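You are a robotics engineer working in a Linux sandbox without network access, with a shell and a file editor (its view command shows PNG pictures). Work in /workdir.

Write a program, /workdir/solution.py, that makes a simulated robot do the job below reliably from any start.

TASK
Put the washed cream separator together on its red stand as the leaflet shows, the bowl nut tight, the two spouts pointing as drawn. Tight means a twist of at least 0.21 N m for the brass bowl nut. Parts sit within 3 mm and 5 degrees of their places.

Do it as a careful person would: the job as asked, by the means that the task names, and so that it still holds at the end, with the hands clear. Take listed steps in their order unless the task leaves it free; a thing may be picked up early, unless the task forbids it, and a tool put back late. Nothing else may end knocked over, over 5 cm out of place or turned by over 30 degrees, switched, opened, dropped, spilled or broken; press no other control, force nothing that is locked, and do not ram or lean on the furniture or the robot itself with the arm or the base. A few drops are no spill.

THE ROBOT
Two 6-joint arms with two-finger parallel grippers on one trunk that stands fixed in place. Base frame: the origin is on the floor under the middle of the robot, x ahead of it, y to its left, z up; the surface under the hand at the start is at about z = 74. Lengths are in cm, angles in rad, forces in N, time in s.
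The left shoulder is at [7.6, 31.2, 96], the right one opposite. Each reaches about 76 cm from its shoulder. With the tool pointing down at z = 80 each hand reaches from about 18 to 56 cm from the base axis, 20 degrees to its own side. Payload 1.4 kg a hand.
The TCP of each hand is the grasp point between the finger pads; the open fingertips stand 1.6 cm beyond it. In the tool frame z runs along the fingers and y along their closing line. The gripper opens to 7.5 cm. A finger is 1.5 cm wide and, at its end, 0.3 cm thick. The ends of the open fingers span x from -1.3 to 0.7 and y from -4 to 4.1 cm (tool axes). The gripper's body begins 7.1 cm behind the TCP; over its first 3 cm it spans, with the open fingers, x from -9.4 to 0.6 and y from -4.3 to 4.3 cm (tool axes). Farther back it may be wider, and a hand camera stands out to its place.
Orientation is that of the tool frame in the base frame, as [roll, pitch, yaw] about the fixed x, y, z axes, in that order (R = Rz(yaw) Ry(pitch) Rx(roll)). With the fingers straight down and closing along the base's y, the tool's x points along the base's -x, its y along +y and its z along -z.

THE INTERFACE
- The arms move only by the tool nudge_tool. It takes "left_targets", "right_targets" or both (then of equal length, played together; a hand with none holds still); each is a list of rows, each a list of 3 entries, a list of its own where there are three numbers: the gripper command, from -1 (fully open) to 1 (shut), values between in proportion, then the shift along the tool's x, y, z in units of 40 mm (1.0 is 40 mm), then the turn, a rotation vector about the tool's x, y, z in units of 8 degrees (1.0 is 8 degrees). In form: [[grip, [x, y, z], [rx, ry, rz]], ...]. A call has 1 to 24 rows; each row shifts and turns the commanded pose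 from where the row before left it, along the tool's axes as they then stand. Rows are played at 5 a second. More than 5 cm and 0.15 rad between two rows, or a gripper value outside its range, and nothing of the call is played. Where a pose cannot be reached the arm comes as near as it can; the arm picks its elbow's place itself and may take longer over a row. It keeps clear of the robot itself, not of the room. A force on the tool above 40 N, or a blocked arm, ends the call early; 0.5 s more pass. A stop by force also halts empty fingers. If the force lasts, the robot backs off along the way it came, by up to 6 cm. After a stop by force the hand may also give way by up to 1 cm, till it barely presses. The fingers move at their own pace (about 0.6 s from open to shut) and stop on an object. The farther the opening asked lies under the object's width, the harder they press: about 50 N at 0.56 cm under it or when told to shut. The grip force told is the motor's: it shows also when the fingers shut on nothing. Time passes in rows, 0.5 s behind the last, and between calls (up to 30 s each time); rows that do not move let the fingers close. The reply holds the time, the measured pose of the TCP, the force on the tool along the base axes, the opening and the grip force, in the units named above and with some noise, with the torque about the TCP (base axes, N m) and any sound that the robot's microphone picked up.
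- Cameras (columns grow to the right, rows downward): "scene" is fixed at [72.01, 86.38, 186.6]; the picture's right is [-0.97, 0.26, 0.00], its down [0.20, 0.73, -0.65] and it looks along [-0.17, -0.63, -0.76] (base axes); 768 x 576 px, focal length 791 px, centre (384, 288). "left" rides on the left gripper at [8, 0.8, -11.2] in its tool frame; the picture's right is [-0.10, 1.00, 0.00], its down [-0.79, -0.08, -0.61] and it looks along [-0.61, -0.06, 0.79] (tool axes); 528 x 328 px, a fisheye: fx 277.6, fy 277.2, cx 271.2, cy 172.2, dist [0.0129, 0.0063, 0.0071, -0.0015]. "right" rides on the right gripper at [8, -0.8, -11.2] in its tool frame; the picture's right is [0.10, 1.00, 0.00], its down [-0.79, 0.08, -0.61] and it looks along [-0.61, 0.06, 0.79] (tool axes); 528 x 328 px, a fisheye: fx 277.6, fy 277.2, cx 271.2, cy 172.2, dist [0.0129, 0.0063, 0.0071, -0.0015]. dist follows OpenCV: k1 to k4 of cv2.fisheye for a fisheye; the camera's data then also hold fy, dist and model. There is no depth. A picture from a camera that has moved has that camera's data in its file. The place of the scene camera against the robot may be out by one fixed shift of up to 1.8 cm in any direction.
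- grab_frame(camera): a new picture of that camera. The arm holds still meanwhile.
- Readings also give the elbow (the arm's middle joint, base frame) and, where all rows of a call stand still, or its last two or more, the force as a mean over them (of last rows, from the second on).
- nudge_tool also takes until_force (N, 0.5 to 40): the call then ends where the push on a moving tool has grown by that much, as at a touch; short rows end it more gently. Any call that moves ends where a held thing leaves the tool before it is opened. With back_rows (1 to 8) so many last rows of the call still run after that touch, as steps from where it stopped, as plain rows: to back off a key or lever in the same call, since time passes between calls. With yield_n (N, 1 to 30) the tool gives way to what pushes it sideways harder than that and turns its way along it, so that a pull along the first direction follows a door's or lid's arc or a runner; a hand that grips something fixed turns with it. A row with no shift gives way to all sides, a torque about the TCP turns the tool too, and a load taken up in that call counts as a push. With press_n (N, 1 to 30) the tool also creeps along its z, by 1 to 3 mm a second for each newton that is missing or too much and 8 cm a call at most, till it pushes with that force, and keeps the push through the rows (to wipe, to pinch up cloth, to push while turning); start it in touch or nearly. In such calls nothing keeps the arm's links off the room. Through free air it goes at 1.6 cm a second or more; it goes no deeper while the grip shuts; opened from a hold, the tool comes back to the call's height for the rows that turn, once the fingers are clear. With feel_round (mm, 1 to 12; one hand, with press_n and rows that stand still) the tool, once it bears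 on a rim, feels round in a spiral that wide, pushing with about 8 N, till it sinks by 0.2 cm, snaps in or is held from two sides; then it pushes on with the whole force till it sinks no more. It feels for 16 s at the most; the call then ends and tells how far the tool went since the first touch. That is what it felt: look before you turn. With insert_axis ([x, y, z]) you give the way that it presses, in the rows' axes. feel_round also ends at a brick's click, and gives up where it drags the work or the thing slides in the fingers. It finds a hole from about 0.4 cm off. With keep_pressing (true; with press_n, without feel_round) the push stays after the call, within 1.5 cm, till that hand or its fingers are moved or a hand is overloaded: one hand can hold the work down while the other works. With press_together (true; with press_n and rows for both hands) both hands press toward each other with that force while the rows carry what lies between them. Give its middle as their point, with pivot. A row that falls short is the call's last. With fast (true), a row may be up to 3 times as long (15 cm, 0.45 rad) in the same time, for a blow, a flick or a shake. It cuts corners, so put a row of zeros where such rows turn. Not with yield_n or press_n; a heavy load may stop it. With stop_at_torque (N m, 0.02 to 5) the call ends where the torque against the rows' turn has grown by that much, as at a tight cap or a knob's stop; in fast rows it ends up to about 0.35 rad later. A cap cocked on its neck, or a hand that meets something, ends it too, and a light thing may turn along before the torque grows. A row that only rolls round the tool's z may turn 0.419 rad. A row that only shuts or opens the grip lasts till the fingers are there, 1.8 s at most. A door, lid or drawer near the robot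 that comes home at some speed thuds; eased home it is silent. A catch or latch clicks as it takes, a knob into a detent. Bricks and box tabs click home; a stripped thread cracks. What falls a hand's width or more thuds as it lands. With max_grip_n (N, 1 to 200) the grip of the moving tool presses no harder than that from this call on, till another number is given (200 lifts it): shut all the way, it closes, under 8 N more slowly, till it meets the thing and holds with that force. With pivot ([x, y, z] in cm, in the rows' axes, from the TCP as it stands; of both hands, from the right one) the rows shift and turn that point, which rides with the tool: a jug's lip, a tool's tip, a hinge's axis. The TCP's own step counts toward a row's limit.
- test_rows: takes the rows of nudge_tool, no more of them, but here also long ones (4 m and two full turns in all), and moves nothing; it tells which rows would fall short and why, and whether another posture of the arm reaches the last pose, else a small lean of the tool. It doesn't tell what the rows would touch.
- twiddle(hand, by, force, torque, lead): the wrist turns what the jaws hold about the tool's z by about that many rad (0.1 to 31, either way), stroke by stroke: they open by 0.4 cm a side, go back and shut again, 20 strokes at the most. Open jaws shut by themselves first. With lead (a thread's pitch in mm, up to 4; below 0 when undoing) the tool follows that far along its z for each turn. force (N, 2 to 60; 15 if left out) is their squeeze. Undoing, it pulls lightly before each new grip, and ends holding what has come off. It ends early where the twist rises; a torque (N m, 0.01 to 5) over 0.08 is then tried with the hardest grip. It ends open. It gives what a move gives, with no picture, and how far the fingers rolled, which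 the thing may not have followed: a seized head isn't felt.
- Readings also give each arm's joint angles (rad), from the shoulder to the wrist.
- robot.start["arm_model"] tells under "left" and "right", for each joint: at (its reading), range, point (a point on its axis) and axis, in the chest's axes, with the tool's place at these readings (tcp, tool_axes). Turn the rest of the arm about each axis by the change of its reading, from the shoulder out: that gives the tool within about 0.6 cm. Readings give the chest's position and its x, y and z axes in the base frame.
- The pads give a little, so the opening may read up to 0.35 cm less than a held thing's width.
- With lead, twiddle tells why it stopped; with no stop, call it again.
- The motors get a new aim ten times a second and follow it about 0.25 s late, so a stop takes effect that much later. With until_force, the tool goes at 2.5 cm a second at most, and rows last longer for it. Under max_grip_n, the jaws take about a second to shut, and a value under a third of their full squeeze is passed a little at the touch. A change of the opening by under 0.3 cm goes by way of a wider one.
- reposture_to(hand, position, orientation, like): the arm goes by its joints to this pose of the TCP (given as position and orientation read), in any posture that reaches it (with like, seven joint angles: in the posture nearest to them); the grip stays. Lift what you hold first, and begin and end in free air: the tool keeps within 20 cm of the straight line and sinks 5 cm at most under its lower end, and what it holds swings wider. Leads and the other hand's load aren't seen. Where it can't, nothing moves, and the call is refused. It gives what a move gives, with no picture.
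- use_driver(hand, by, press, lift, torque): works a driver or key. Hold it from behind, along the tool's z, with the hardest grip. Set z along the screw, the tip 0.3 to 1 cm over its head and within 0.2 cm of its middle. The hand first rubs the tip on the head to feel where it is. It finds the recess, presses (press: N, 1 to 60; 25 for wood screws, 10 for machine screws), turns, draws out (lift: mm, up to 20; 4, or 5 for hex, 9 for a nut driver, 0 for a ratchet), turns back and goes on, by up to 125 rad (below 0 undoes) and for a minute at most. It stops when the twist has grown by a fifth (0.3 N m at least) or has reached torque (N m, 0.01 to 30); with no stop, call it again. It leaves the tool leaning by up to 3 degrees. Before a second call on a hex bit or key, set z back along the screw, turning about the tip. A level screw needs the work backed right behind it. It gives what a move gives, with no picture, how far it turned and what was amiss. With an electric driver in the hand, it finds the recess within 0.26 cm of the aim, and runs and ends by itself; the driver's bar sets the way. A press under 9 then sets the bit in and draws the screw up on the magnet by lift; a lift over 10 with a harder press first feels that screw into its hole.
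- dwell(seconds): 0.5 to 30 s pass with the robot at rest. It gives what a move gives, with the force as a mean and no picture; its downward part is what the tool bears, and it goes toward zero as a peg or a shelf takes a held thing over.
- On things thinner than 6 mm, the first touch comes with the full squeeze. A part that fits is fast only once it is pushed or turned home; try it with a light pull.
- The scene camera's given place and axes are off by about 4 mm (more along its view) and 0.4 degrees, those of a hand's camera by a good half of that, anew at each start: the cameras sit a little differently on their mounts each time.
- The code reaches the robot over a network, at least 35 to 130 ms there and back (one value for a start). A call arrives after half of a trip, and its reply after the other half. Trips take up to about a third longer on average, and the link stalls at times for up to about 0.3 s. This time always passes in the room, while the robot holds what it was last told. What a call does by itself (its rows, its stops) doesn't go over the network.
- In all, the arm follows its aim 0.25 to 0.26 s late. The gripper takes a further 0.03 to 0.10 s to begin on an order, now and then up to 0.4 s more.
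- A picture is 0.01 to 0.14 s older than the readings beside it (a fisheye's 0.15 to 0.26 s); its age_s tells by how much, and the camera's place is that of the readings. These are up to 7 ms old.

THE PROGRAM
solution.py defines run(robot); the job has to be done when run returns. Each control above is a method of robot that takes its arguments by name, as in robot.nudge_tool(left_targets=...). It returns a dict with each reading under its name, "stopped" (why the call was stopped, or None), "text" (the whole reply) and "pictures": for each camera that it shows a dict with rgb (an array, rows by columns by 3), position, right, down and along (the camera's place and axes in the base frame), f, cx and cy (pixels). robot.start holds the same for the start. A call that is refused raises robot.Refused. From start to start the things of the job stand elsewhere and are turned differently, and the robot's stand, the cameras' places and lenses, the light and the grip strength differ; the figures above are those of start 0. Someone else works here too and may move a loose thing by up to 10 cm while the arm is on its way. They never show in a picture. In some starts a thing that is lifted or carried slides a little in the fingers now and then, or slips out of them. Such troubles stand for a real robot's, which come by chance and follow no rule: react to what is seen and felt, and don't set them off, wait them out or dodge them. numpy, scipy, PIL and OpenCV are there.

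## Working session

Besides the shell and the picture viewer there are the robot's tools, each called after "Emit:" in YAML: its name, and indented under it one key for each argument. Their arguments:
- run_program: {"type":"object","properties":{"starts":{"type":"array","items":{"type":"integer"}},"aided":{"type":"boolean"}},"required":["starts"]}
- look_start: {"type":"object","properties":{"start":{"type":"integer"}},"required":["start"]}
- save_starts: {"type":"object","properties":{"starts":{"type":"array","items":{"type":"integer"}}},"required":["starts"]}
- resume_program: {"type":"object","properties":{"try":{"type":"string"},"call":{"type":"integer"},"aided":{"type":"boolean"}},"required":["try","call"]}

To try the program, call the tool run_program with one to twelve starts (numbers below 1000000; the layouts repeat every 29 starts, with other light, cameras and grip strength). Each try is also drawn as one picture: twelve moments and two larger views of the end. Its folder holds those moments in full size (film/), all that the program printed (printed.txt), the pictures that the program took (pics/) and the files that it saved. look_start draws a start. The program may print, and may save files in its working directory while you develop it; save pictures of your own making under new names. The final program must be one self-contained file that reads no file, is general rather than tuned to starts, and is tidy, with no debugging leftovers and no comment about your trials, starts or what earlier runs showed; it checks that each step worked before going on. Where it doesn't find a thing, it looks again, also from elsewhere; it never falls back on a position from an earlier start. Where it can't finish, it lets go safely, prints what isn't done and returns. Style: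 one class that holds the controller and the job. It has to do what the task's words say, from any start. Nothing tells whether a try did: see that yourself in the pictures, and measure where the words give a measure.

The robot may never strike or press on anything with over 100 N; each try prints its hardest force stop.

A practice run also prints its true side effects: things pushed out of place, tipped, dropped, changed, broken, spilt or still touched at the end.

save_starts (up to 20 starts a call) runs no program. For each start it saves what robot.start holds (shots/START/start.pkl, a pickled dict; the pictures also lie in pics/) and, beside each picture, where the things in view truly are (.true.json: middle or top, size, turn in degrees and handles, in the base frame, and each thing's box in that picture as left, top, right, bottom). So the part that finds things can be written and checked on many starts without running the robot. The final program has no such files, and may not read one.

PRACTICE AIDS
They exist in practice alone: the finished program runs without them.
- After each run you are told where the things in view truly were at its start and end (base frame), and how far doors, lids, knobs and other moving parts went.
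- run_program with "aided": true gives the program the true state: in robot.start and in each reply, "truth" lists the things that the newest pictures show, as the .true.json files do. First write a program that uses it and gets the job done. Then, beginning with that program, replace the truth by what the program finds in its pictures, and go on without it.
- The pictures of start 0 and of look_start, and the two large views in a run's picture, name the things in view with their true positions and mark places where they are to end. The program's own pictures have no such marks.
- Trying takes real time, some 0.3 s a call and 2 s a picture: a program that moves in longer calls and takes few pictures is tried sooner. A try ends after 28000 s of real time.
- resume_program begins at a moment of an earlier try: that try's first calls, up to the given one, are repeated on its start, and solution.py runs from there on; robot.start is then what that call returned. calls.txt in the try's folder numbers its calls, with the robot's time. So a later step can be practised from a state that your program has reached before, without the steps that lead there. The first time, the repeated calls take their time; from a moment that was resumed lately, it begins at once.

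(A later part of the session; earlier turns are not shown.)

```bash
cd /workdir; cat src/c_filter.py
```

```text
# ---------------------------------------------------------------- the parts and how they go together

def grip(width, opening, floor, band, force, wall=0.0, slant=0.0, steepest=np.pi / 2, dislike=0.0):
    """A way to hold a part: across its middle, or by its wall at the given radius.

    The fingertips end floor above the part's foot, and the pads bear band above them.
    Tilted by more than steepest, the hand's camera sees too little of the part.
    """
    return Record(width=width, opening=opening, floor=floor, band=band, force=force, wall=wall, slant=slant,
                  steepest=steepest, dislike=dislike)


DISC_GRIPS = (grip(5.35, 7, -.6, .7, 12), grip(5.3, 7, .05, .15, 8, dislike=3))
GRIPS = {
    "base": (grip(1.2, 4, 2.2, 1.4, 200), grip(1.2, 4, 5.6, 1.4, 200)),
    "ring": (grip(6.5, 7.5, .05, .3, 12, steepest=46 * DEG),),
    "holder": (grip(1.78, 4.5, 2.1, 1.1, 20),),
    "silver disc": DISC_GRIPS,
    "brass disc": DISC_GRIPS,
    "hood": (grip(6.4, 7.5, .8, 1, 25), grip(3.38, 5.5, 5.2, .45, 25, dislike=0.3)),
    "nut": (grip(2.86, 4.4, .42, .6, 20),),
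    "white spout": (grip(.32, 1.5, 5.1, .9, 200, wall=5.64),),
    "yellow spout": (grip(.32, 2, 1.9, 1.2, 200, wall=5.64),),
    "chamber": (grip(.32, 2, 1.7, 1.1, 200, wall=5.64),),
    "float": (grip(5.2, 6.6, .85, .65, 15),),
    "tank": (grip(.25, 2.2, 6.2, 1.3, 200, wall=8.25, slant=10.5 * DEG),),
    "plug": (grip(2.16, 4, 7.7, 1, 25, steepest=46 * DEG),),
}
FLANGE_GRIP = grip(6.9, 7.5, .05, .6, 200)
FINGERTIP = np.array([0.5, 0.0, 1.6])
NUT_HOME, NUT_PITCH, NUT_TWIST, NUT_GRIP = 15.1, 0.15, 0.42, 54


def fitting(kind, onto, gates, seat, drop=0.0, turn=None, snug=False, sway=3 * DEG):
    """One step of the leaflet. Heights are those of the part's foot over the table.

    At each gate the part begins to pass something; it is let go drop above its seat.
    turn is the direction of its pipe, counted from that of the stand's label.
    A snug part has to be worked into its seat. Seated, it seems to lean by sway at the most.
    """
    return Record(kind=kind, onto=onto, gates=gates, seat=seat, drop=drop, turn=turn, snug=snug, sway=sway)


LEAFLET = (
    fitting("base", "stand", (8.8,), 7.8),
    fitting("ring", "base", (16.6, 9.0), 8.6, snug=True),
    fitting("holder", "base", (16.6, 14.8), 9.0),
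    *(fitting("silver disc", "base", (16.6, 14.8, 11.9), 9.0 + 0.385 * n, drop=0.5) for n in range(1, 7)),
    fitting("brass disc", "base", (16.6, 14.8), 11.7, drop=0.5),
    fitting("hood", "base", (16.6, 11.8), 9.1),
    fitting("nut", "base", (16.6,), 16.0),
    fitting("white spout", "stand", (16.6, 7.6), 7.0, drop=0.1, turn=-90 * DEG),
    fitting("yellow spout", "white spout", (16.6, 13.6), 13.0, drop=0.1, turn=90 * DEG),
    fitting("chamber", "yellow spout", (17.0,), 16.4, drop=0.1),
    fitting("float", "chamber", (20.0, 18.1), 17.4, drop=0.1),
    fitting("tank", "chamber", (20.0,), 19.4, drop=0.1),
    fitting("plug", "tank", (27.9, 22.3), 20.4, drop=0.3, sway=12 * DEG),
)
NEEDED = Counter(["stand"] + [step.kind for step in LEAFLET])
INNER_PARTS = ("holder", "silver disc", "brass disc")
STACKED_PARTS = ("white spout", "yellow spout", "chamber", "tank")
LARGE_PARTS = (*STACKED_PARTS, "base", "plug")
AWKWARD, IMPOSSIBLE = 3.0, 45.0
TILTS = np.r_[0:45:5, 45:78:2.5] * DEG
BEARINGS = np.arange(36) * 10 * DEG
LOOKOUTS = (((0, 22, 24), (-35, 18, 30), (0, 3, 30), (40, 18, 30)), ((15, 30, 12), (-20, 25, 15), (55, 20, 20)))


def grip_poses(way, short=0.0):
    """The tool in a part's frame for each tilt (and side of a wall), stopping short of its middle by so much."""
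    slope = np.tan(TILTS) + 1e-6
    behind = np.minimum(way.band * slope, 2.2)
    ahead = np.minimum(way.band / slope, np.cos(TILTS) + (way.band - np.sin(TILTS)) * np.tan(42 * DEG - TILTS))
    tips = np.outer((behind - ahead) / 2, heading(0.0)) - way.band * UP
    aside = np.sqrt(max(way.wall ** 2 - short ** 2, 0))
    return np.concatenate([pose([-short, side * aside, way.floor + way.band], spin([-side * way.slant, 0, 0]))
                           @ pose(tips, tool_axes(0, TILTS)) @ pose(-FINGERTIP)
                           for side in ((-1, 1) if way.wall else (0,))])


def lift_for(thing):
    """How far a thing has to rise to come clear of what it lies on."""
    if thing.fitted:
        return thing.fitted.gates[0] + 2 - thing.fitted.seat
    return max(RESTS[thing.kind].height - LOOKS[thing.kind].foot + 1 if thing.kind in RESTS else 0, 2.5)


class Mishap(Exception):
    """A step went wrong and has to be tried again."""


class Unfinished(Exception):
    """The job cannot be finished."""


# ---------------------------------------------------------------- the robot and its job

# The filter's state: for each arm its joint errors, the tilt of its root, the error of its camera's
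# mount, a slack that changes from place to place, and how far a held part has slid in its fingers;
# then the fixed camera's error; then the places of the things.
ARM_SPREAD = np.r_[[1.0 * DEG] * 3, [3 * DEG] * 3, 0, .003, .003, .012, .012, 0, [2.0] * 3, [.4 * DEG] * 3,
                   [.25] * 3, [.3 * DEG] * 3, [.08] * 3, [.13 * DEG] * 3, [0] * 6]
SHIFT, ROOT, MOUNT, SLACK, SLIDE = slice(12, 15), slice(15, 18), slice(18, 24), slice(24, 30), slice(30, 36)
STATE = {"left": slice(0, 36), "right": slice(36, 72), "scene": slice(72, 78)}
SLIDE_SPREAD = np.array([0.2, 0.12, 0.2, 2 * DEG, 4 * DEG, 2 * DEG])
SCENE_SPREAD = np.r_[[1.0] * 3, [.45 * DEG] * 3]


class Assembler:
    """Finds the parts, moves the arms and puts the separator together."""

    def __init__(self, robot):
        self.robot = robot
        self.readings = robot.start
        self.state = np.zeros(STATE["scene"].stop)
        self.spread = np.diag(np.r_[ARM_SPREAD, ARM_SPREAD, SCENE_SPREAD] ** 2)
        self.things = []
        self.rests = []
        self.failures = []
        self.bare_table = np.zeros(len(SPOTS), bool)
        self.arms = {}
        for hand in HANDS:
            reading = self.reading(hand)
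            mount = inverse(reading) @ picture_pose(robot.start["pictures"][hand])
            self.arms[hand] = Record(aim=reading, lead=np.zeros(6), grip=-1.0, mount=mount, looked_from=reading,
                                     held=None, grasp=None, way=None, hold_seen=False, emptied=False)
            # However the joints are off, the fingertips lie close to where they are read.
            nudged = self.tool(hand, errors=1e-4 * np.eye(len(ARM_SPREAD)))
            slopes = np.zeros((3, len(self.state)))
            slopes[:, STATE[hand]] = step_between(reading, nudged)[:, :3].T / 1e-4
            doubt = slopes @ self.spread @ slopes.T + 0.7 ** 2 * np.eye(3)
            self.spread -= self.spread @ slopes.T @ np.linalg.solve(doubt, slopes @ self.spread)

    # ------------------------------------------------------------ where things are

    def reading(self, hand):
        axes = Rotation.from_euler("xyz", self.readings[hand + "_orientation"]).as_matrix()
        return pose(self.readings[hand + "_position"], axes)

    def width(self, hand):
        return self.readings[hand + "_width"]

    def tool(self, hand, reading=None, errors=None):
        """Where the tool truly is when it reads so."""
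        reading = self.reading(hand) if reading is None else reading
        errors = self.state[STATE[hand]] if errors is None else errors
        joints = joints_for(hand, reading)[0]
        bent = arm_chain(hand, joints + joint_errors(hand, joints, errors))[0]
        root = pose(arm_base(hand), spin(errors[..., ROOT])) @ pose(-arm_base(hand))
        return stepped(root @ bent, errors[..., SLACK])

    def joints(self, hand, tool, rounds=12):
        """The joint readings that truly bring the tool to this pose, and the spare reach."""
        errors = self.state[STATE[hand]]
        tool = pose(arm_base(hand), spin(-errors[ROOT])) @ pose(-arm_base(hand)) @ stepped(tool, -errors[SLACK])
        true, spare = joints_for(hand, tool)
        joints, shifted_spare = joints_for(hand, pose(-errors[SHIFT]) @ tool)
        joints = joints - errors[:6]
        for _ in range(rounds):
            joints[..., 2] = np.maximum(joints[..., 2], 0.2)
            joints += 0.7 * (true - joints - joint_errors(hand, joints, errors))
        return joints, np.minimum(spare, 2 * shifted_spare - spare)

    def camera_pose(self, view, errors=None):
        errors = self.state[STATE[view.camera]] if errors is None else errors
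        if view.camera == "scene":
            return stepped(view.given, errors)
        mount = self.arms[view.camera].mount
        return self.tool(view.camera, view.given @ inverse(mount), errors) @ stepped(mount, errors[..., MOUNT])

    def named(self, kind):
        return [thing for thing in self.things if thing.kind == kind]

    def same(self, thing):
        """This record's own entry for a thing out of an imagined scene, or the other way round."""
        return next(other for other in self.things if other.slot == thing.slot)

    def waiting(self, kind):
        """The things of this kind that are still to be fitted, the nearest first."""
        return sorted((thing for thing in self.named(kind) if not thing.fitted),
                      key=lambda thing: min(level_gap(self.place(thing), arm_base(hand)) for hand in HANDS))

    def holder(self, thing):
        return next((hand for hand in HANDS if self.arms[hand].held is thing), None)

    def standing(self):
        return [thing for thing in self.things if not self.holder(thing)]

    def place(self, thing):
        return self.state[thing.slot]

    def hold(self, hand, errors=None):
        """The pose of the held part in the tool's frame."""
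        errors = self.state[STATE[hand]] if errors is None else errors
        return stepped(np.eye(4), errors[..., SLIDE]) @ self.arms[hand].grasp

    def thing_pose(self, thing):
        """The pose of a thing's foot; its x runs toward its label or pipe."""
        hand = self.holder(thing)
        return self.tool(hand) @ self.hold(hand) if hand else pose(self.place(thing), spin(thing.yaw * UP))

    def fade(self, hand, part, kept, spread):
        """Keeps only this share of what is known about a part of an arm's state, and adds this doubt."""
        slot = np.arange(len(self.state))[STATE[hand]][part]
        self.state[slot] *= kept
        self.spread[slot] *= kept
        self.spread[:, slot] *= kept
        self.spread[slot, slot] += spread ** 2

    def add_thing(self, kind, place, spread):
        size = len(self.state)
        thing = Record(kind=kind, slot=slice(size, size + 3), shape=SHAPES[kind], yaw=0.0, yaw_doubt=np.pi,
                       wobble=0.0, home=place, fitted=None, seated=None, guided=False, tries=0,
                       resting=kind in RESTS and place[2] > TABLE + 1)
        self.state, self.spread = np.pad(self.state, (0, 3)), np.pad(self.spread, (0, 3))
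        self.things.append(thing)
        self.set_place(thing, place, spread)
        return thing

    def forget(self, thing):
        self.things = [other for other in self.things if other is not thing]

    def set_place(self, thing, place, spread, carrier=None):
        """Starts a thing's place anew; standing on a carrier, it shares the doubt about that one's place."""
        self.state[thing.slot] = place
        self.spread[thing.slot] = self.spread[carrier.slot] if carrier else 0
        self.spread[:, thing.slot] = self.spread[:, carrier.slot] if carrier else 0
        self.spread[thing.slot, thing.slot] += np.diag(np.square(spread))

    def doubt(self, thing, aside, height=0.0):
        """Allows for a thing having been shifted by about so much."""
        self.spread[thing.slot, thing.slot] += np.diag([aside, aside, height]) ** 2

    def assume(self, thing, target):
        """Notes that a thing has left its place, and with a target that it now stands there."""
        if thing.resting:
            self.rests.append((RESTS[thing.kind], np.r_[self.place(thing)[:2], TABLE]))
        thing.resting, thing.seated, thing.guided = False, None, False
        thing.fitted = target.step if target and target.carrier else None
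        if target:
            doubt = (0.07, 0.07, 0.15) if target.carrier else (0.5, 0.5, 0.15)
            self.set_place(thing, [*self.centre(target)[:2], TABLE + target.seat], doubt, target.carrier)

    def imagined(self):
        """A copy of the scene as it is known, to try out later steps on."""
        twin = copy(self)
        twin.state, twin.spread, twin.rests = self.state.copy(), self.spread.copy(), list(self.rests)
        twin.things = [copy(thing) for thing in self.things]
        return twin

    def all_rests(self):
        """The shapes and places of the pegs and rails, whether their parts are still on them or not."""
        return self.rests + [(RESTS[t.kind], np.r_[self.place(t)[:2], TABLE]) for t in self.things if t.resting]

    # ------------------------------------------------------------ learning from pictures

    def behind_robot(self, view, points):
        """Which points are out of the picture, or behind the robot."""
        eye = view.pose[:3, 3]
        hidden = ~in_picture(view, project(view, points)) | behind_convex(PLATFORM_FACES, points, eye)
        lengths = norm(points - eye)[:, None]
        for hand, (tool, width) in view.hands.items():
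            if hand == view.camera:
                to_tool = inverse(tool)
                hidden |= behind_gripper(width, transform(to_tool, points), transform(to_tool, eye)[0])
            else:
                centres, radii = view.spheres[hand]
                along = (points - eye) / lengths @ (centres - eye).T
                aside = ((centres - eye) ** 2).sum(1) - along ** 2
                hidden |= ((aside < (radii + 0.3) ** 2) & (along > 0) & (along < lengths)).any(1)
        return hidden

    def hidden(self, view, points, but):
        """Which points are out of sight, not counting what this thing hides."""
        eye, hidden = view.pose[:3, 3], self.behind_robot(view, points)
        others = [other for other in self.things if other is not but]
        heights, radii = np.array([(other.shape.height, other.shape.radius) for other in others]).reshape(-1, 2).T
        frames = np.array([self.thing_pose(other) if self.holder(other) else pose(self.place(other))
                           for other in others]).reshape(-1, 4, 4)
        middles = frames[:, :3, 3] + frames[:, :3, 2] * heights[:, None] / 2 - eye
        near = dot(middles, middles) - (unit(points - eye) @ middles.T) ** 2 < radii ** 2 + heights ** 2 / 4
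        for k in np.flatnonzero(near.any(0)):
            chosen, back = near[:, k] & ~hidden, inverse(frames[k])
            hidden[chosen] = behind_turned(others[k].shape, transform(back, points[chosen]), transform(back, eye)[0])
        return hidden

    def tracer(self, view, thing):
        """A function that gives the visible outline of this thing at a pose."""
        def trace(frame):
            eye = transform(inverse(frame), view.pose[:3, 3])[0]
            points, directions = turned_outline(thing.shape, eye, 3 * norm(eye) / view.focal[0])
            points, directions = transform(frame, points), directions @ frame[:3, :3].T
            seen = ~self.hidden(view, points, thing) & ((points[:, 2] > TABLE + 4.2) | (thing.kind != "plug"))
            return points[seen], directions[seen]
        return trace

    def absorb(self, view, fit, slopes, spread):
        """Updates the filter from a fit whose guess depended on the state by slopes and had this covariance."""
        gain = self.spread @ slopes.T @ np.linalg.inv(spread)
        self.state = self.state + gain @ fit.step
        self.spread = self.spread - gain @ (spread - fit.covariance) @ gain.T
        self.locate(view)

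    def locate(self, view):
        """Sets where the camera and the arms were when the picture was taken."""
        view.pose = self.camera_pose(view)
        view.hands = {hand: (self.tool(hand, reading), width) for hand, (reading, width) in view.readings.items()}
        view.spheres = {hand: arm_spheres(hand, *view.hands[hand])[:2] for hand in HANDS}

    def camera_slopes(self, view, point):
        """How a body at this point seems to shift and turn in the view as the state changes."""
        errors = self.state[STATE[view.camera]]
        moves = step_between(view.pose, self.camera_pose(view, errors + 1e-4 * np.eye(len(errors)))) / 1e-4
        moves[:, :3] += cross(moves[:, 3:], point - view.pose[:3, 3])
        slopes = np.zeros((6, len(self.state)))
        slopes[:, STATE[view.camera]] = -moves.T
        return slopes

    def measure(self, view, thing):
        """Fits a thing's outline near where it is believed to be; None if too little shows or is known."""
        frame, hand = self.thing_pose(thing), self.holder(thing)
        slopes = self.camera_slopes(view, frame[:3, 3])
        if hand:
            errors = self.state[STATE[hand]] + 1e-4 * np.eye(len(ARM_SPREAD))
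            nudged = self.tool(hand, errors=errors) @ self.hold(hand, errors)
            slopes[:, STATE[hand]] += step_between(frame, nudged).T / 1e-4
        else:
            slopes[:3, thing.slot] = np.eye(3)
        away = frame[:3, 3] - view.pose[:3, 3]
        depth = 0.01 * away @ away / view.focal[0] / np.sqrt(thing.shape.radius) + 0.002
        noise = np.diag(np.r_[[0.015 + 0.2 * norm(away) / view.focal[0]] * 3,
                              [0.5 * DEG + thing.wobble] * 2, 0.5 * DEG] ** 2)
        noise[:3, :3] += np.outer(unit(away), unit(away)) * (4 * depth) ** 2
        if hand == view.camera and thing.shape.slender:  # it hardly shows how it swings toward the camera
            _, hinge, _, tcp = view.hands[hand][0][:3].T
            swing = 4 * DEG * np.r_[cross(hinge, frame[:3, 3] - tcp), hinge]
            noise += np.outer(swing, swing)
        spread = slopes @ self.spread @ slopes.T + noise
        across = cross(np.eye(3), unit(away))
        doubt = np.sqrt(np.linalg.eigvalsh(across @ spread[:3, :3] @ across.T)[-1])
        if doubt > 0.5 * thing.shape.radius + 0.3 and thing.kind != "stand" and hand != view.camera:
            return None
        fit = fit_outline(view, self.tracer(view, thing), frame, spread)
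        if fit is None or fit.points < (1 + min(doubt, 2)) * (16 if thing.shape.slender else 30):
            return None
        fit.slopes, fit.prior, fit.good = slopes, spread, fit.score > 0.28 + 0.05 * min(doubt, 1) and fit.surprise < 25
        return fit

    def sight(self, view, thing):
        """Looks for a thing where it is believed to be; True if it is there, None if out of sight."""
        fit = view.fits[thing.slot.start] = self.measure(view, thing)
        if fit and fit.good:
            self.absorb(view, fit, fit.slopes, fit.prior)
        return fit and bool(fit.good)

    def sight_mark(self, view, thing):
        """Measures which way a thing's label or pipe points; True if it shows."""
        frame, eye = self.thing_pose(thing), view.pose[:3, 3]

        def marks(frames):
            eyes = transform(inverse(frames), eye)[:, 0]
            mark = mark_outline(thing.kind, eyes)
            points, _, on, beside = transform(frames, mark)
            hidden = behind_turned(thing.shape, mark[0].reshape(-1, 3), np.repeat(eyes, mark.shape[2], 0))
            shown = ~(hidden | self.hidden(view, points.reshape(-1, 3), thing)).reshape(len(frames), -1)
            return points, mark[1] @ np.swapaxes(frames[:, :3, :3], 1, 2), on, beside, shown

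        def trace(frame):
            points, directions, _, _, shown = marks(frame[None])
            return points[shown], directions[shown]

        turns = wrap(np.arange(240) * 1.5 * DEG)
        frames = frame @ pose(axes=spin(turns[:, None] * UP))
        points, directions, on, beside, shown = marks(frames)
        pixels, normals, _ = outline_in(view, points.reshape(-1, 3), directions.reshape(-1, 3))
        colours = colour_map(view, "brass" if thing.kind == "yellow spout" else "white")
        merits = (edge_strength(view, pixels, normals).reshape(shown.shape)
                  + 0.6 * (sample(colours, project(view, on)) - sample(colours, project(view, beside))))
        merits = (merits * shown).mean(1)
        expected = np.abs(turns) < 3 * thing.yaw_doubt + 4 * DEG
        if shown[0].mean() > 0.7 and merits.max() > merits[expected].max() + 0.25:
            thing.yaw_doubt, expected = np.pi, True
        best = np.argmax(merits * expected)
        spread = np.diag(np.r_[[0.04] * 3, 0.4 * DEG, 0.4 * DEG, 3 * DEG] ** 2)
        fit = merits[best] > 0.6 and fit_outline(view, trace, frames[best], spread)
        if not fit or fit.score < 0.35:
            return False
        turn, doubt = wrap(azimuth(fit.pose[:3, 0]) - azimuth(frame[:3, 0])), fit.covariance[5, 5] + (0.6 * DEG) ** 2
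        gain = thing.yaw_doubt ** 2 / (thing.yaw_doubt ** 2 + doubt)
        thing.yaw, thing.yaw_doubt = thing.yaw + gain * turn, max(np.sqrt(gain * doubt), 0.5 * DEG)
        if self.holder(thing):
            self.arms[self.holder(thing)].grasp @= pose(axes=spin(gain * turn * UP))
        return True

    def sight_held(self, view):
        """Measures how the held part lies in the fingers, even if it has slid or swung; True if it is seen there."""
        hand, held = view.camera, self.arms[view.camera].held
        state, spread, best = self.state, self.spread, Record(merit=0, fit=None, state=self.state, spread=self.spread)
        way = self.arms[hand].way
        sinks = np.arange(0, min(2.1, held.shape.height - way.floor if way.floor > 0 else 0.1))
        guesses = [(0, 0, 0.5)] + [(sink, swing, 2) for swing in (0, -16, 16, -34, 34) for sink in sinks]
        for sink, swing, looseness in guesses:
            self.state, self.spread = state.copy(), spread.copy()
            self.state[STATE[hand]][SLIDE] += np.r_[-sink * self.tool(hand)[2, :3], 0, swing * DEG, 0]
            self.fade(hand, SLIDE, 1, looseness * SLIDE_SPREAD)
            fit = self.measure(view, held)
            merit = (fit.score - 0.2 - 0.04 * (looseness + sink)) * np.sqrt(fit.points) if fit and fit.good else 0
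            if merit > best.merit:
                best = Record(merit=merit, fit=fit, state=self.state, spread=self.spread)
            if merit and fit.score > 0.45 + 0.05 * looseness:
                break
        self.state, self.spread, view.fits[held.slot.start] = best.state, best.spread, best.fit
        if best.fit:
            self.absorb(view, best.fit, best.fit.slopes, best.fit.prior)
        return bool(best.fit)

    def find_fingers(self, view):
        """Learns from the fingers in the picture how the camera sits on its hand."""
        hand = view.camera
        tool = self.tool(hand)
        points, directions = finger_outline(self.width(hand))
        slopes = self.camera_slopes(view, tool[:3, 3])
        slopes[:, :STATE[hand].start + MOUNT.start] = slopes[:, STATE[hand].start + MOUNT.stop:] = 0
        spread = slopes @ self.spread @ slopes.T + np.diag(np.r_[[0.02] * 3, [0.3 * DEG] * 3] ** 2)
        fit = fit_outline(view, lambda frame: (transform(frame, points), directions @ frame[:3, :3].T), tool, spread)
        if fit.score > 0.3:
            self.absorb(view, fit, slopes, spread)

    def take_view(self, camera, picture=None):
        """Takes a picture; an arm's slack is the less known the farther it has moved."""
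        view = make_view(picture or self.robot.grab_frame(camera=camera)["pictures"][camera])
        view.camera = camera
        view.readings = {hand: (self.reading(hand), self.width(hand)) for hand in HANDS}
        if camera in HANDS:
            arm = self.arms[camera]
            moved = step_between(arm.looked_from, self.reading(camera))
            arm.looked_from = self.reading(camera)
            kept = np.exp(-norm(moved[:3]) / 25 - norm(moved[3:]) - 0.02)
            self.fade(camera, SLACK, kept, np.sqrt(1 - kept ** 2) * ARM_SPREAD[SLACK])
        self.locate(view)
        return view

    def examine(self, view, things):
        """Measures the places of these things, and again if that has shifted the camera far."""
        spread = self.spread
        for _ in range(3):
            self.spread = spread
            self.locate(view)
            before = view.pose
            for thing in sorted(things, key=lambda t: (t.kind != "stand", -t.shape.radius)):
                if norm(self.thing_pose(thing)[:3, 3] - view.pose[:3, 3]) < view.focal[0] / 3.6:
                    view.found[thing.slot.start] = self.sight(view, thing)
            if norm(step_between(before, view.pose)[3:]) < 1.2 * DEG:
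                break
        for thing in things:
            if seen(view, thing) and thing.kind in ("stand", *PIPES):
                self.sight_mark(view, thing)

    def look(self, camera, also=()):
        """Takes a picture and learns from it where arm, held part and the things in view are.

        The inner parts of the bowl look too much alike to serve as landmarks, unless they are asked for.
        """
        view = self.take_view(camera)
        held = self.arms[camera].held if camera in HANDS else None
        if held:
            view.found[held.slot.start] = self.sight_held(view)
        elif camera in HANDS and self.width(camera) > 7.3:
            self.find_fingers(view)
        self.examine(view, [thing for thing in self.things if thing is not held
                            and not (thing.fitted and thing.kind in INNER_PARTS and thing not in also)])
        if held and held.kind in PIPES and seen(view, held):
            self.sight_mark(view, held)
        return view
```

```bash
cd /workdir; cat src/d_find.py; cat dev/g2.py dev/g3.py dev/exp.py dev/k5.py dev/mk.py
```

```text
    # ------------------------------------------------------------ finding things

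    def discover(self, view, kind, place):
        """Adds a thing that this view shows at this place; it shares the doubt about that camera."""
        self.locate(view)
        thing = self.add_thing(kind, place, (0.4, 0.4, 0.03))
        ray = place - view.pose[:3, 3]
        slopes = (np.outer(ray / ray[2], UP) - np.eye(3)) @ self.camera_slopes(view, place)[:3]
        slopes[:, thing.slot] = np.eye(3)
        self.spread[thing.slot] = slopes @ self.spread
        self.spread[:, thing.slot] = self.spread @ slopes.T
        return thing

    def agreement(self, views, source, kind, place):
        """How much all the views that show this place look like a thing of this kind standing there."""
        shape, total, weight = SHAPES[kind], 0.2, 0.5
        nearby = place + np.mgrid[-0.6:0.7:0.15, -0.6:0.7:0.15, :1].reshape(3, -1).T
        for view in views:
            if view is source or (any(view.found.values()) and any(source.found.values())):
                shown = 1 - self.hidden(view, place + surface_points(shape, 30) + 0.1 * UP, None).mean()
                sharpness = view.focal[0] / norm(place - view.pose[:3, 3])
                share = np.clip(4 * shown - 2.4, 0, 1) * np.clip(sharpness / 2 - 1.4, 0, 1)
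                if share > 0:
                    total += share * likeness(view, colour_map(view, LOOKS[kind].colour), shape, nearby).max()
                    weight += share
        return total / weight

    def is_free(self, kind, near, places):
        free = level_gap(places, places if near is None else near) < 16
        for other in self.standing():
            free &= level_gap(places, self.place(other)) > SHAPES[kind].radius + other.shape.radius - 0.6
        return free

    def missing(self, kind):
        return NEEDED[kind] - len(self.named(kind))

    def search(self, views, kinds=LOOKS, least=0.58, near=None):
        """Adds the missing things that these views show, anywhere or within reach of a shove from near."""
        finds = []
        for view in views:
            for other in views:
                self.locate(other)
            for kind in filter(self.missing, kinds):
                for foot in {LOOKS[kind].foot} if near is None else {LOOKS[kind].foot, 0}:
                    places = likely_places(view, kind, foot, partial(self.is_free, kind, near))
                    finds += [(self.agreement(views, view, kind, find.place), kind, view, find.place)
                              for find in places[:2 * self.missing(kind) + 3] if find.merit > least]
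            # Plain cases are settled at once; doubtful ones wait for all the views.
            sure = least if view is views[-1] else 0.76
            for merit, kind, source, place in sorted(finds, key=lambda find: -find[0]):
                if merit > sure and self.missing(kind) and self.is_free(kind, near, place):
                    thing = self.discover(source, kind, place)
                    for other in sorted(views, key=lambda other: other is not source):
                        self.examine(other, [thing])

    def note_bare_table(self, view):
        pixels = project(view, SPOTS)
        green = sample(colour_map(view, "table"), pixels[None])[0] > 0.5
        self.bare_table |= green & ~self.behind_robot(view, SPOTS)

    def look_round(self, lookouts):
        """Pictures from each hand, at these swings from the stand's direction, tilts and stand-offs."""
        views = []
        for hand in HANDS:
            stands = [self.place(stand) for stand in self.named("stand")] or [np.array([48.0, 0, TABLE])]
            way = stands[0] - arm_base(hand)
            for swing, tilt, standoff in lookouts:
                swing = max(azimuth(way) * SIDE[hand] + swing * DEG, -65 * DEG)
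                goal = self.around(hand, swing, np.clip(np.hypot(*way[:2]) - standoff, 27, 45), 101, tilt * DEG)
                if self.risk(hand, goal[None], 7.5)[0] < 0.9:
                    self.travel(hand, goal, rest=3)
                    views.append(self.look(hand))
            self.park(hand)
        return views

    def survey(self):
        """Finds the stand and the parts."""
        views = [self.take_view("scene", self.robot.start["pictures"]["scene"])]
        for hand in HANDS:
            self.park(hand)
        views.append(self.look("scene"))
        self.search(views, ["stand"])
        self.search(views, ["chamber", "yellow spout", "float"], least=0.7)
        views += self.look_round(LOOKOUTS[0])
        self.search(views)
        for view in views:
            self.note_bare_table(view)
        self.loose("stand")

    def find_again(self, view, thing):
        """Searches for a thing that this view missed, and for any neighbours that went with it."""
        views, near = [view, self.look("scene")], self.place(thing).copy()
        for other in self.standing():
            sightings = [seen(each, other) for each in views]
            if other is thing or (False in sightings and True not in sightings and not other.fitted):
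                self.forget(other)
        self.search(views, near=near)

    def approach(self, point, standoff=12):
        """Points the hand that gets there best at a place, so that its camera sees it from close by."""
        standoffs = standoff + np.array([0, 8, 16])[:, None, None]
        tools = pose(point, tool_axes(BEARINGS[:, None], TILTS[:13:2])) @ pose(-standoffs[..., None] * UP)
        wishes = 0.05 * standoffs + 0.4 * TILTS[:13:2]
        costs = np.array([penalty(self.risk(hand, tools, 7.5, carrying=None, alone=True)) + wishes
                          + 0.3 * wrap(bearing_of(tools) - azimuth(point - arm_base(hand))) ** 2
                          + 0.01 * level_gap(self.tool(hand)[:3, 3], point) for hand in HANDS])
        side, *best = np.unravel_index(costs.argmin(), costs.shape)
        hand = HANDS[side]
        self.park(OTHER[hand])
        self.arms[hand].grip = -1.0
        self.travel(hand, tools[tuple(best)], rest=3)
        return hand

    def look_near(self, place):
        """Searches for missing things round a place."""
        for hand in HANDS:
            self.park(hand)
        self.search([self.look("scene"), self.look(self.approach(place, 22))], near=place)

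    def loose(self, kind):
        """The things of this kind that are still to be fitted; looks from elsewhere until there is one."""
        for lookouts in (None, *LOOKOUTS):
            if lookouts:
                self.search(self.look_round(lookouts) + [self.look("scene")], least=0.5)
            if self.waiting(kind):
                return self.waiting(kind)
        raise Unfinished(f"the {kind} is nowhere to be seen")
from lib import *
import re
from multiprocessing import Pool
def cases(s):
    run=f'027_start{s}'; L=getlog(run); out=[]; lines=open(rundir(run)+'/trace.txt').read().split('\n'); prev=0
    for a,b in zip(lines,lines[1:]):
        m=re.match(r'\s+route risk ([\d.]+)',a); n=re.match(r'(\d+)\s+([lr]) travel \(([^)]*)\)',b)
        if m and n and float(m[1])>.7:
            i=int(n[1]); h={'l':'left','r':'right'}[n[2]]
            j=max([k for k in range(i) if L[k][0]=='grab_frame' and L[k][3]],default=0)
            if not j: continue
            A,c=at_view(run,j); A.look(c); A.robot=None
            A.readings={k:v for k,v in L[i][2].items() if k not in('pictures','truth')}; goal=A.tool(h); goal[:3,3]=[float(x) for x in n[3].split()]
            A.readings={k:v for k,v in L[prev][2].items() if k not in('pictures','truth')}; A.readings[h+'_width']=L[i][2][h+'_width']
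            out.append((s,i,h,float(m[1]),Exp.snap(A),goal))
        k=re.match(r'(\d+) ',a) ; k2=re.match(r'(\d+) ',b)
        if k2: prev=int(k2[1])
    return out
if __name__=='__main__':
    with Pool(2) as p: C=sum(p.map(cases,(0,3,6,10,12,13,16,18,20,21,26,28)),[])
    pickle.dump(C,open('../v/routes.pkl','wb')); print(len(C))
from lib import *
from multiprocessing import Pool
C=pickle.load(open('../v/routes.pkl','rb'))
def one(c):
    s,i,h,r0,snap,goal=c; A=unsnap(snap,None,Assembler); st=A.tool(h); t0=time.time(); r=A.route(h,st,goal); e=A.risk_under_way(h,np.array([st,goal]))
    P=np.concatenate(r.legs); fine=np.concatenate([line(a,b)[::6] for a,b in zip(P,P[1:])])
    return s,i,h[0],getattr(A.arms[h].held,'kind','-'),r0,r.risk,A.risk_under_way(h,fine).max(),*e,sum(map(leg_length,r.legs)),time.time()-t0,r.clear
if __name__=='__main__':
    with Pool(2) as p: R=p.map(one,C,chunksize=4)
    for r in R:
        if r[6]>max(.85,r[7]+.05,r[8]+.05) or r[4]>max(1,r[7]+.05,r[8]+.05): print('%2d %4d %s %-12s was %.2f now %.2f fine %.2f ends %.2f %.2f len %3.0f %.1fs %s'%r)
    print(len(R),'time',np.mean([r[10] for r in R]))

import pickle, time, base64, os, sys, traceback, resource
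CAP=2700
np.set_printoptions(suppress=True,linewidth=220,precision=2)
NAMES={'bowl base':'base','black sealing ring':'ring','disc holder':'holder','bowl hood':'hood','white milk spout':'white spout','yellow cream spout':'yellow spout','blue float chamber':'chamber','orange float':'float','milk tank':'tank','brass bowl nut':'nut','black tank stopper':'plug'}
def truth_list(T):
    out=[]
    for t in (T['things'] if isinstance(T,dict) else T):
        if 'foot_top_z' not in t or 'yaw' not in t or 'centre' not in t: continue
        p=np.array(t['centre'][:2]+t['foot_top_z'][:1]); a=np.radians(t['yaw'])
        if 'spout' in t['name']: p-=2.85*heading(a)
        out.append((NAMES.get(t['name'],t['name']),p,a,t))
    return out
TR=open('trace.txt','w',buffering=1)
def T(*a): _print(*a,file=TR)
import builtins; _print=builtins.print
def print(*a,**k):
    _print(*a,**k)
    if TR is not sys.stdout: T('PRINT',*a)
def f2(v,n=2): return '('+' '.join(f'{x:.{n}f}' for x in np.ravel(v))+')'
class Rec:
    def __init__(s,r): s.r=r; s.start=r.start; s.count=0; s.f=open('log.pkl','wb'); pickle.dump(('start',{},r.start,None),s.f); s.Refused=r.Refused; s.A=None; s.n0=0; s.truth=[]; s.views=[]
    def __getattr__(s,n):
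        def f(**k):
            snap=s.A.snap() if n=='grab_frame' and s.A else None
            r=getattr(s.r,n)(**k); pickle.dump((n,k,r,snap),s.f); s.f.flush(); s.count+=1
            if r.get('time_s',0)>CAP: raise SystemError('time cap')
            if n=='grab_frame': s.truth=truth_list(r.get('truth',[]))
            return r
        return f
def _slim(o):
    return Record(**{k:v for k,v in vars(o).items() if k!='shape'})
class P_(pickle.Pickler):
    def persistent_id(s,o):
        if isinstance(o,Record) and hasattr(o,'gaps'):
            for k,v in SHAPES.items():
                if v is o: return ('S',k)
            for k,v in RESTS.items():
                if v is o: return ('R',k)
class U_(pickle.Unpickler):
    def persistent_load(s,i): return (SHAPES if i[0]=='S' else RESTS)[i[1]]
def unsnap(b,robot=None,cls=None):
    import io; cls=cls or Exp; A=cls.__new__(cls); A.__dict__.update(U_(io.BytesIO(b)).load()); A.robot=robot; return A
class Exp(Assembler):
    def snap(s):
        import io; b=io.BytesIO(); P_(b).dump({k:v for k,v in s.__dict__.items() if k not in('robot','readings')}|{'readings':{k:v for k,v in s.readings.items() if k!='pictures'}}); return b.getvalue()
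    def n(s): return s.robot.n0+s.robot.count
    def ckpt(s,tag): open(f'ck_{tag}_{s.n()}.pkl','wb').write(s.snap()); T('CK',tag,s.n())
    def true_of(s,t):
        p=s.thing_pose(t)[:3,3]; c=[x for x in s.robot.truth if x[0]==t.kind]
        return min(c,key=lambda x:np.linalg.norm(x[1]-p)) if c else None
    def versus(s,t):
        F=s.thing_pose(t); x=s.true_of(t); o=f'{t.kind}{f2(F[:3,3])}'
        if lean(F)>.001: o+=f' lean{lean(F)/DEG:.1f}'
        if t.kind in('stand',*PIPES): o+=f' yaw{azimuth(F[:3,0])/DEG:.1f}±{t.yaw_doubt/DEG:.1f}'
        if x: o+=f' TRUE{f2(x[1]-F[:3,3])} tilt{x[3]["tilt"]}'+(f' yaw{x[3]["yaw"]}' if t.kind in (*PIPES,'nut') else '')
        if t.kind=='nut': o+=''.join(f' base{f2(b[1],1)} t{b[3]["tilt"]} y{b[3]["yaw"]}' for b in s.robot.truth if b[0]=='base')
        return o
    def note(s,h): 
        r=s.readings; return f"F{f2(r[h+'_wrist_force'],0)} Tz{r[h+'_ft_torque'][2]}/{r[OTHER[h]+'_ft_torque'][2]} w{r[h+'_width']} g{r[h+'_grip_force']} "+' '.join(l[:150] for l in r['text'].split('\n') if not l.startswith(('left_','right_','chest','time','left j','right j','stops so','truth','left j','right j')))
    def move(s,h,*legs,**k):
        ok=super().move(h,*legs,**k); g=legs[-1] if legs[-1].ndim==2 else legs[-1][-1]; e=s.miss(h,g)
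        T(s.n(),' ',h[0],sys._getframe(1).f_code.co_name,f2(g[:3,3],1),'miss',f2(e[:3]),f2(e[3:]/DEG,1),s.note(h)); return ok
    def shut(s,h,f): super().shut(h,f); T(s.n(),' ',h[0],'shut',s.note(h))
    def open_to(s,h,w): super().open_to(h,w); T(s.n(),' ',h[0],'open',s.note(h))
    def route(s,h,a,b):
        t=time.time(); r=super().route(h,a,b); T('    route risk %.2f legs %d top %.0f %.1fs'%(r.risk,len(r.legs),max(l[:,2,3].max() for l in r.legs),time.time()-t)); return r
    def plan(s,t,target):
        t0=time.time(); p=super().plan(t,target)
        if p.cost<1e9 and not getattr(s,'quiet',0): T('PLAN',t.kind,p.hand,'cost %.2f tilt %.0f askew %.0f floor %.1f'%(p.cost,np.arccos(-p.grip[2,2])/DEG,wrap(p.bearing-azimuth(s.place(t)-arm_base(p.hand)))/DEG,p.way.floor),f2(p.approach[:3,3],1),'%.1fs'%(time.time()-t0))
        return p
    def plan_turning(s,b,n):
        t0=time.time(); p=super().plan_turning(b,n); az=lambda h:azimuth(s.place(b)-arm_base(h)); s.focus=n
        T('TURNPLAN cost %.1f turner %s tilt %.0f from %.0f by %.0f | hold tilt %.0f askew %.0f back %.1f'%(p.cost,p.hand,np.arccos(-p.grip[2,2])/DEG,wrap(p.start-az(p.hand))/DEG,p.stroke/DEG,np.arccos(-p.hold[2,2])/DEG,wrap(bearing_of(p.hold)-az(OTHER[p.hand]))/DEG,np.hypot(*p.hold[:2,3])),'%.1fs'%(time.time()-t0)); return p
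    def pick(s,p): s.focus=p.thing; super().pick(p)
    def misfit(s,t,h):
        s.focus=t; n=s.n(); m=super().misfit(t,h); o=s.place(t)-s.place(s.named('stand')[0])
        T('MISFIT',t.kind,m if m is None else '%.2f'%m,f2(o-t.fitted.seat*UP),'lean',f2([lean(v.fits[t.slot.start].pose)/DEG for v in s.robot.views[n-s.n():] if seen(v,t)],1),s.versus(t)); return m
    def lower(s,h,target,aside):
        r=super().lower(h,target,aside); T('LOWER',target.kind,r,aside); return r
    def pointing_error(s,t):
        e=super().pointing_error(t); st=s.named('stand')[0]
        if t.kind in PIPES: T('POINT %.1f stand %.1f±%.1f'%(e/DEG,st.yaw/DEG,st.yaw_doubt/DEG),s.versus(t))
        return e
    def fit(s,step): T('STEP',step.kind,'t %.0f'%s.readings['time_s']); super().fit(step); s.ckpt(str(LEAFLET.index(step)))
    def plan_relay(s,t,step,later,spots):
        if not spots: return super().plan_relay(t,step,later,spots)
        t0=time.time(); s.quiet=True; later.quiet=True; r=super().plan_relay(t,step,later,spots); s.quiet=False; later.quiet=False
        T('RELAY',t.kind,len(spots),'cost %.1f'%r.cost,f2(r.target.spot,0) if r.cost<1e9 else '','%.0fs'%(time.time()-t0)); return r
    def look(s,c,also=()):
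        t0=time.time(); v=super().look(c,also); s.robot.views=s.robot.views[-3:]+[v]; sc=lambda t:('%.2f'%v.fits[t.slot.start].score if v.fits.get(t.slot.start) else '-')
        f=getattr(s,'focus',None)
        T(s.n(),'LOOK',c,'ok',sum(x is True for x in v.found.values()),'lost',[t.kind+sc(t) for t in s.things if seen(v,t) is False],*([seen(v,f),sc(f),s.versus(f)] if f else []))
        return v
def run(robot):
    R=Rec(robot)
    if CK:
        A=unsnap(base64.b64decode(CK),R); R.n0=CKN; A.readings=robot.start
    else: A=Exp(R)
    R.A=A; t0=time.time()
    try: job(A)
    except Exception: e=traceback.format_exc(); T(e); print(e[-400:])
    finally: R.f.close(); print('calls',A.n(),'real %.0f'%(time.time()-t0),'cpu %.0f'%time.process_time(),'MB',resource.getrusage(0).ru_maxrss//1024)
def job(A):
    A.run(); A.focus=None; A.look('scene'); st=A.place(A.named('stand')[0])
    for t in A.things: T('END',A.versus(t),f2(A.place(t)-st))
import sys,glob,base64
s=''.join(open(f).read() for f in sorted(glob.glob('/workdir/src/[a-m]_*.py')))+open('/workdir/dev/exp.py').read()+open(sys.argv[1]).read()
if len(sys.argv)>2:
    f=glob.glob(sys.argv[2])[0]; n=int(f[:-4].split('_')[-1]); print(f,'call',n); s+=f"\nCK={base64.b64encode(open(f,'rb').read())!r}\nCKN={n}\n"
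else: s+="\nCK=None\n"
open('/workdir/solution.py','w').write(s); compile(s,'s','exec')
```

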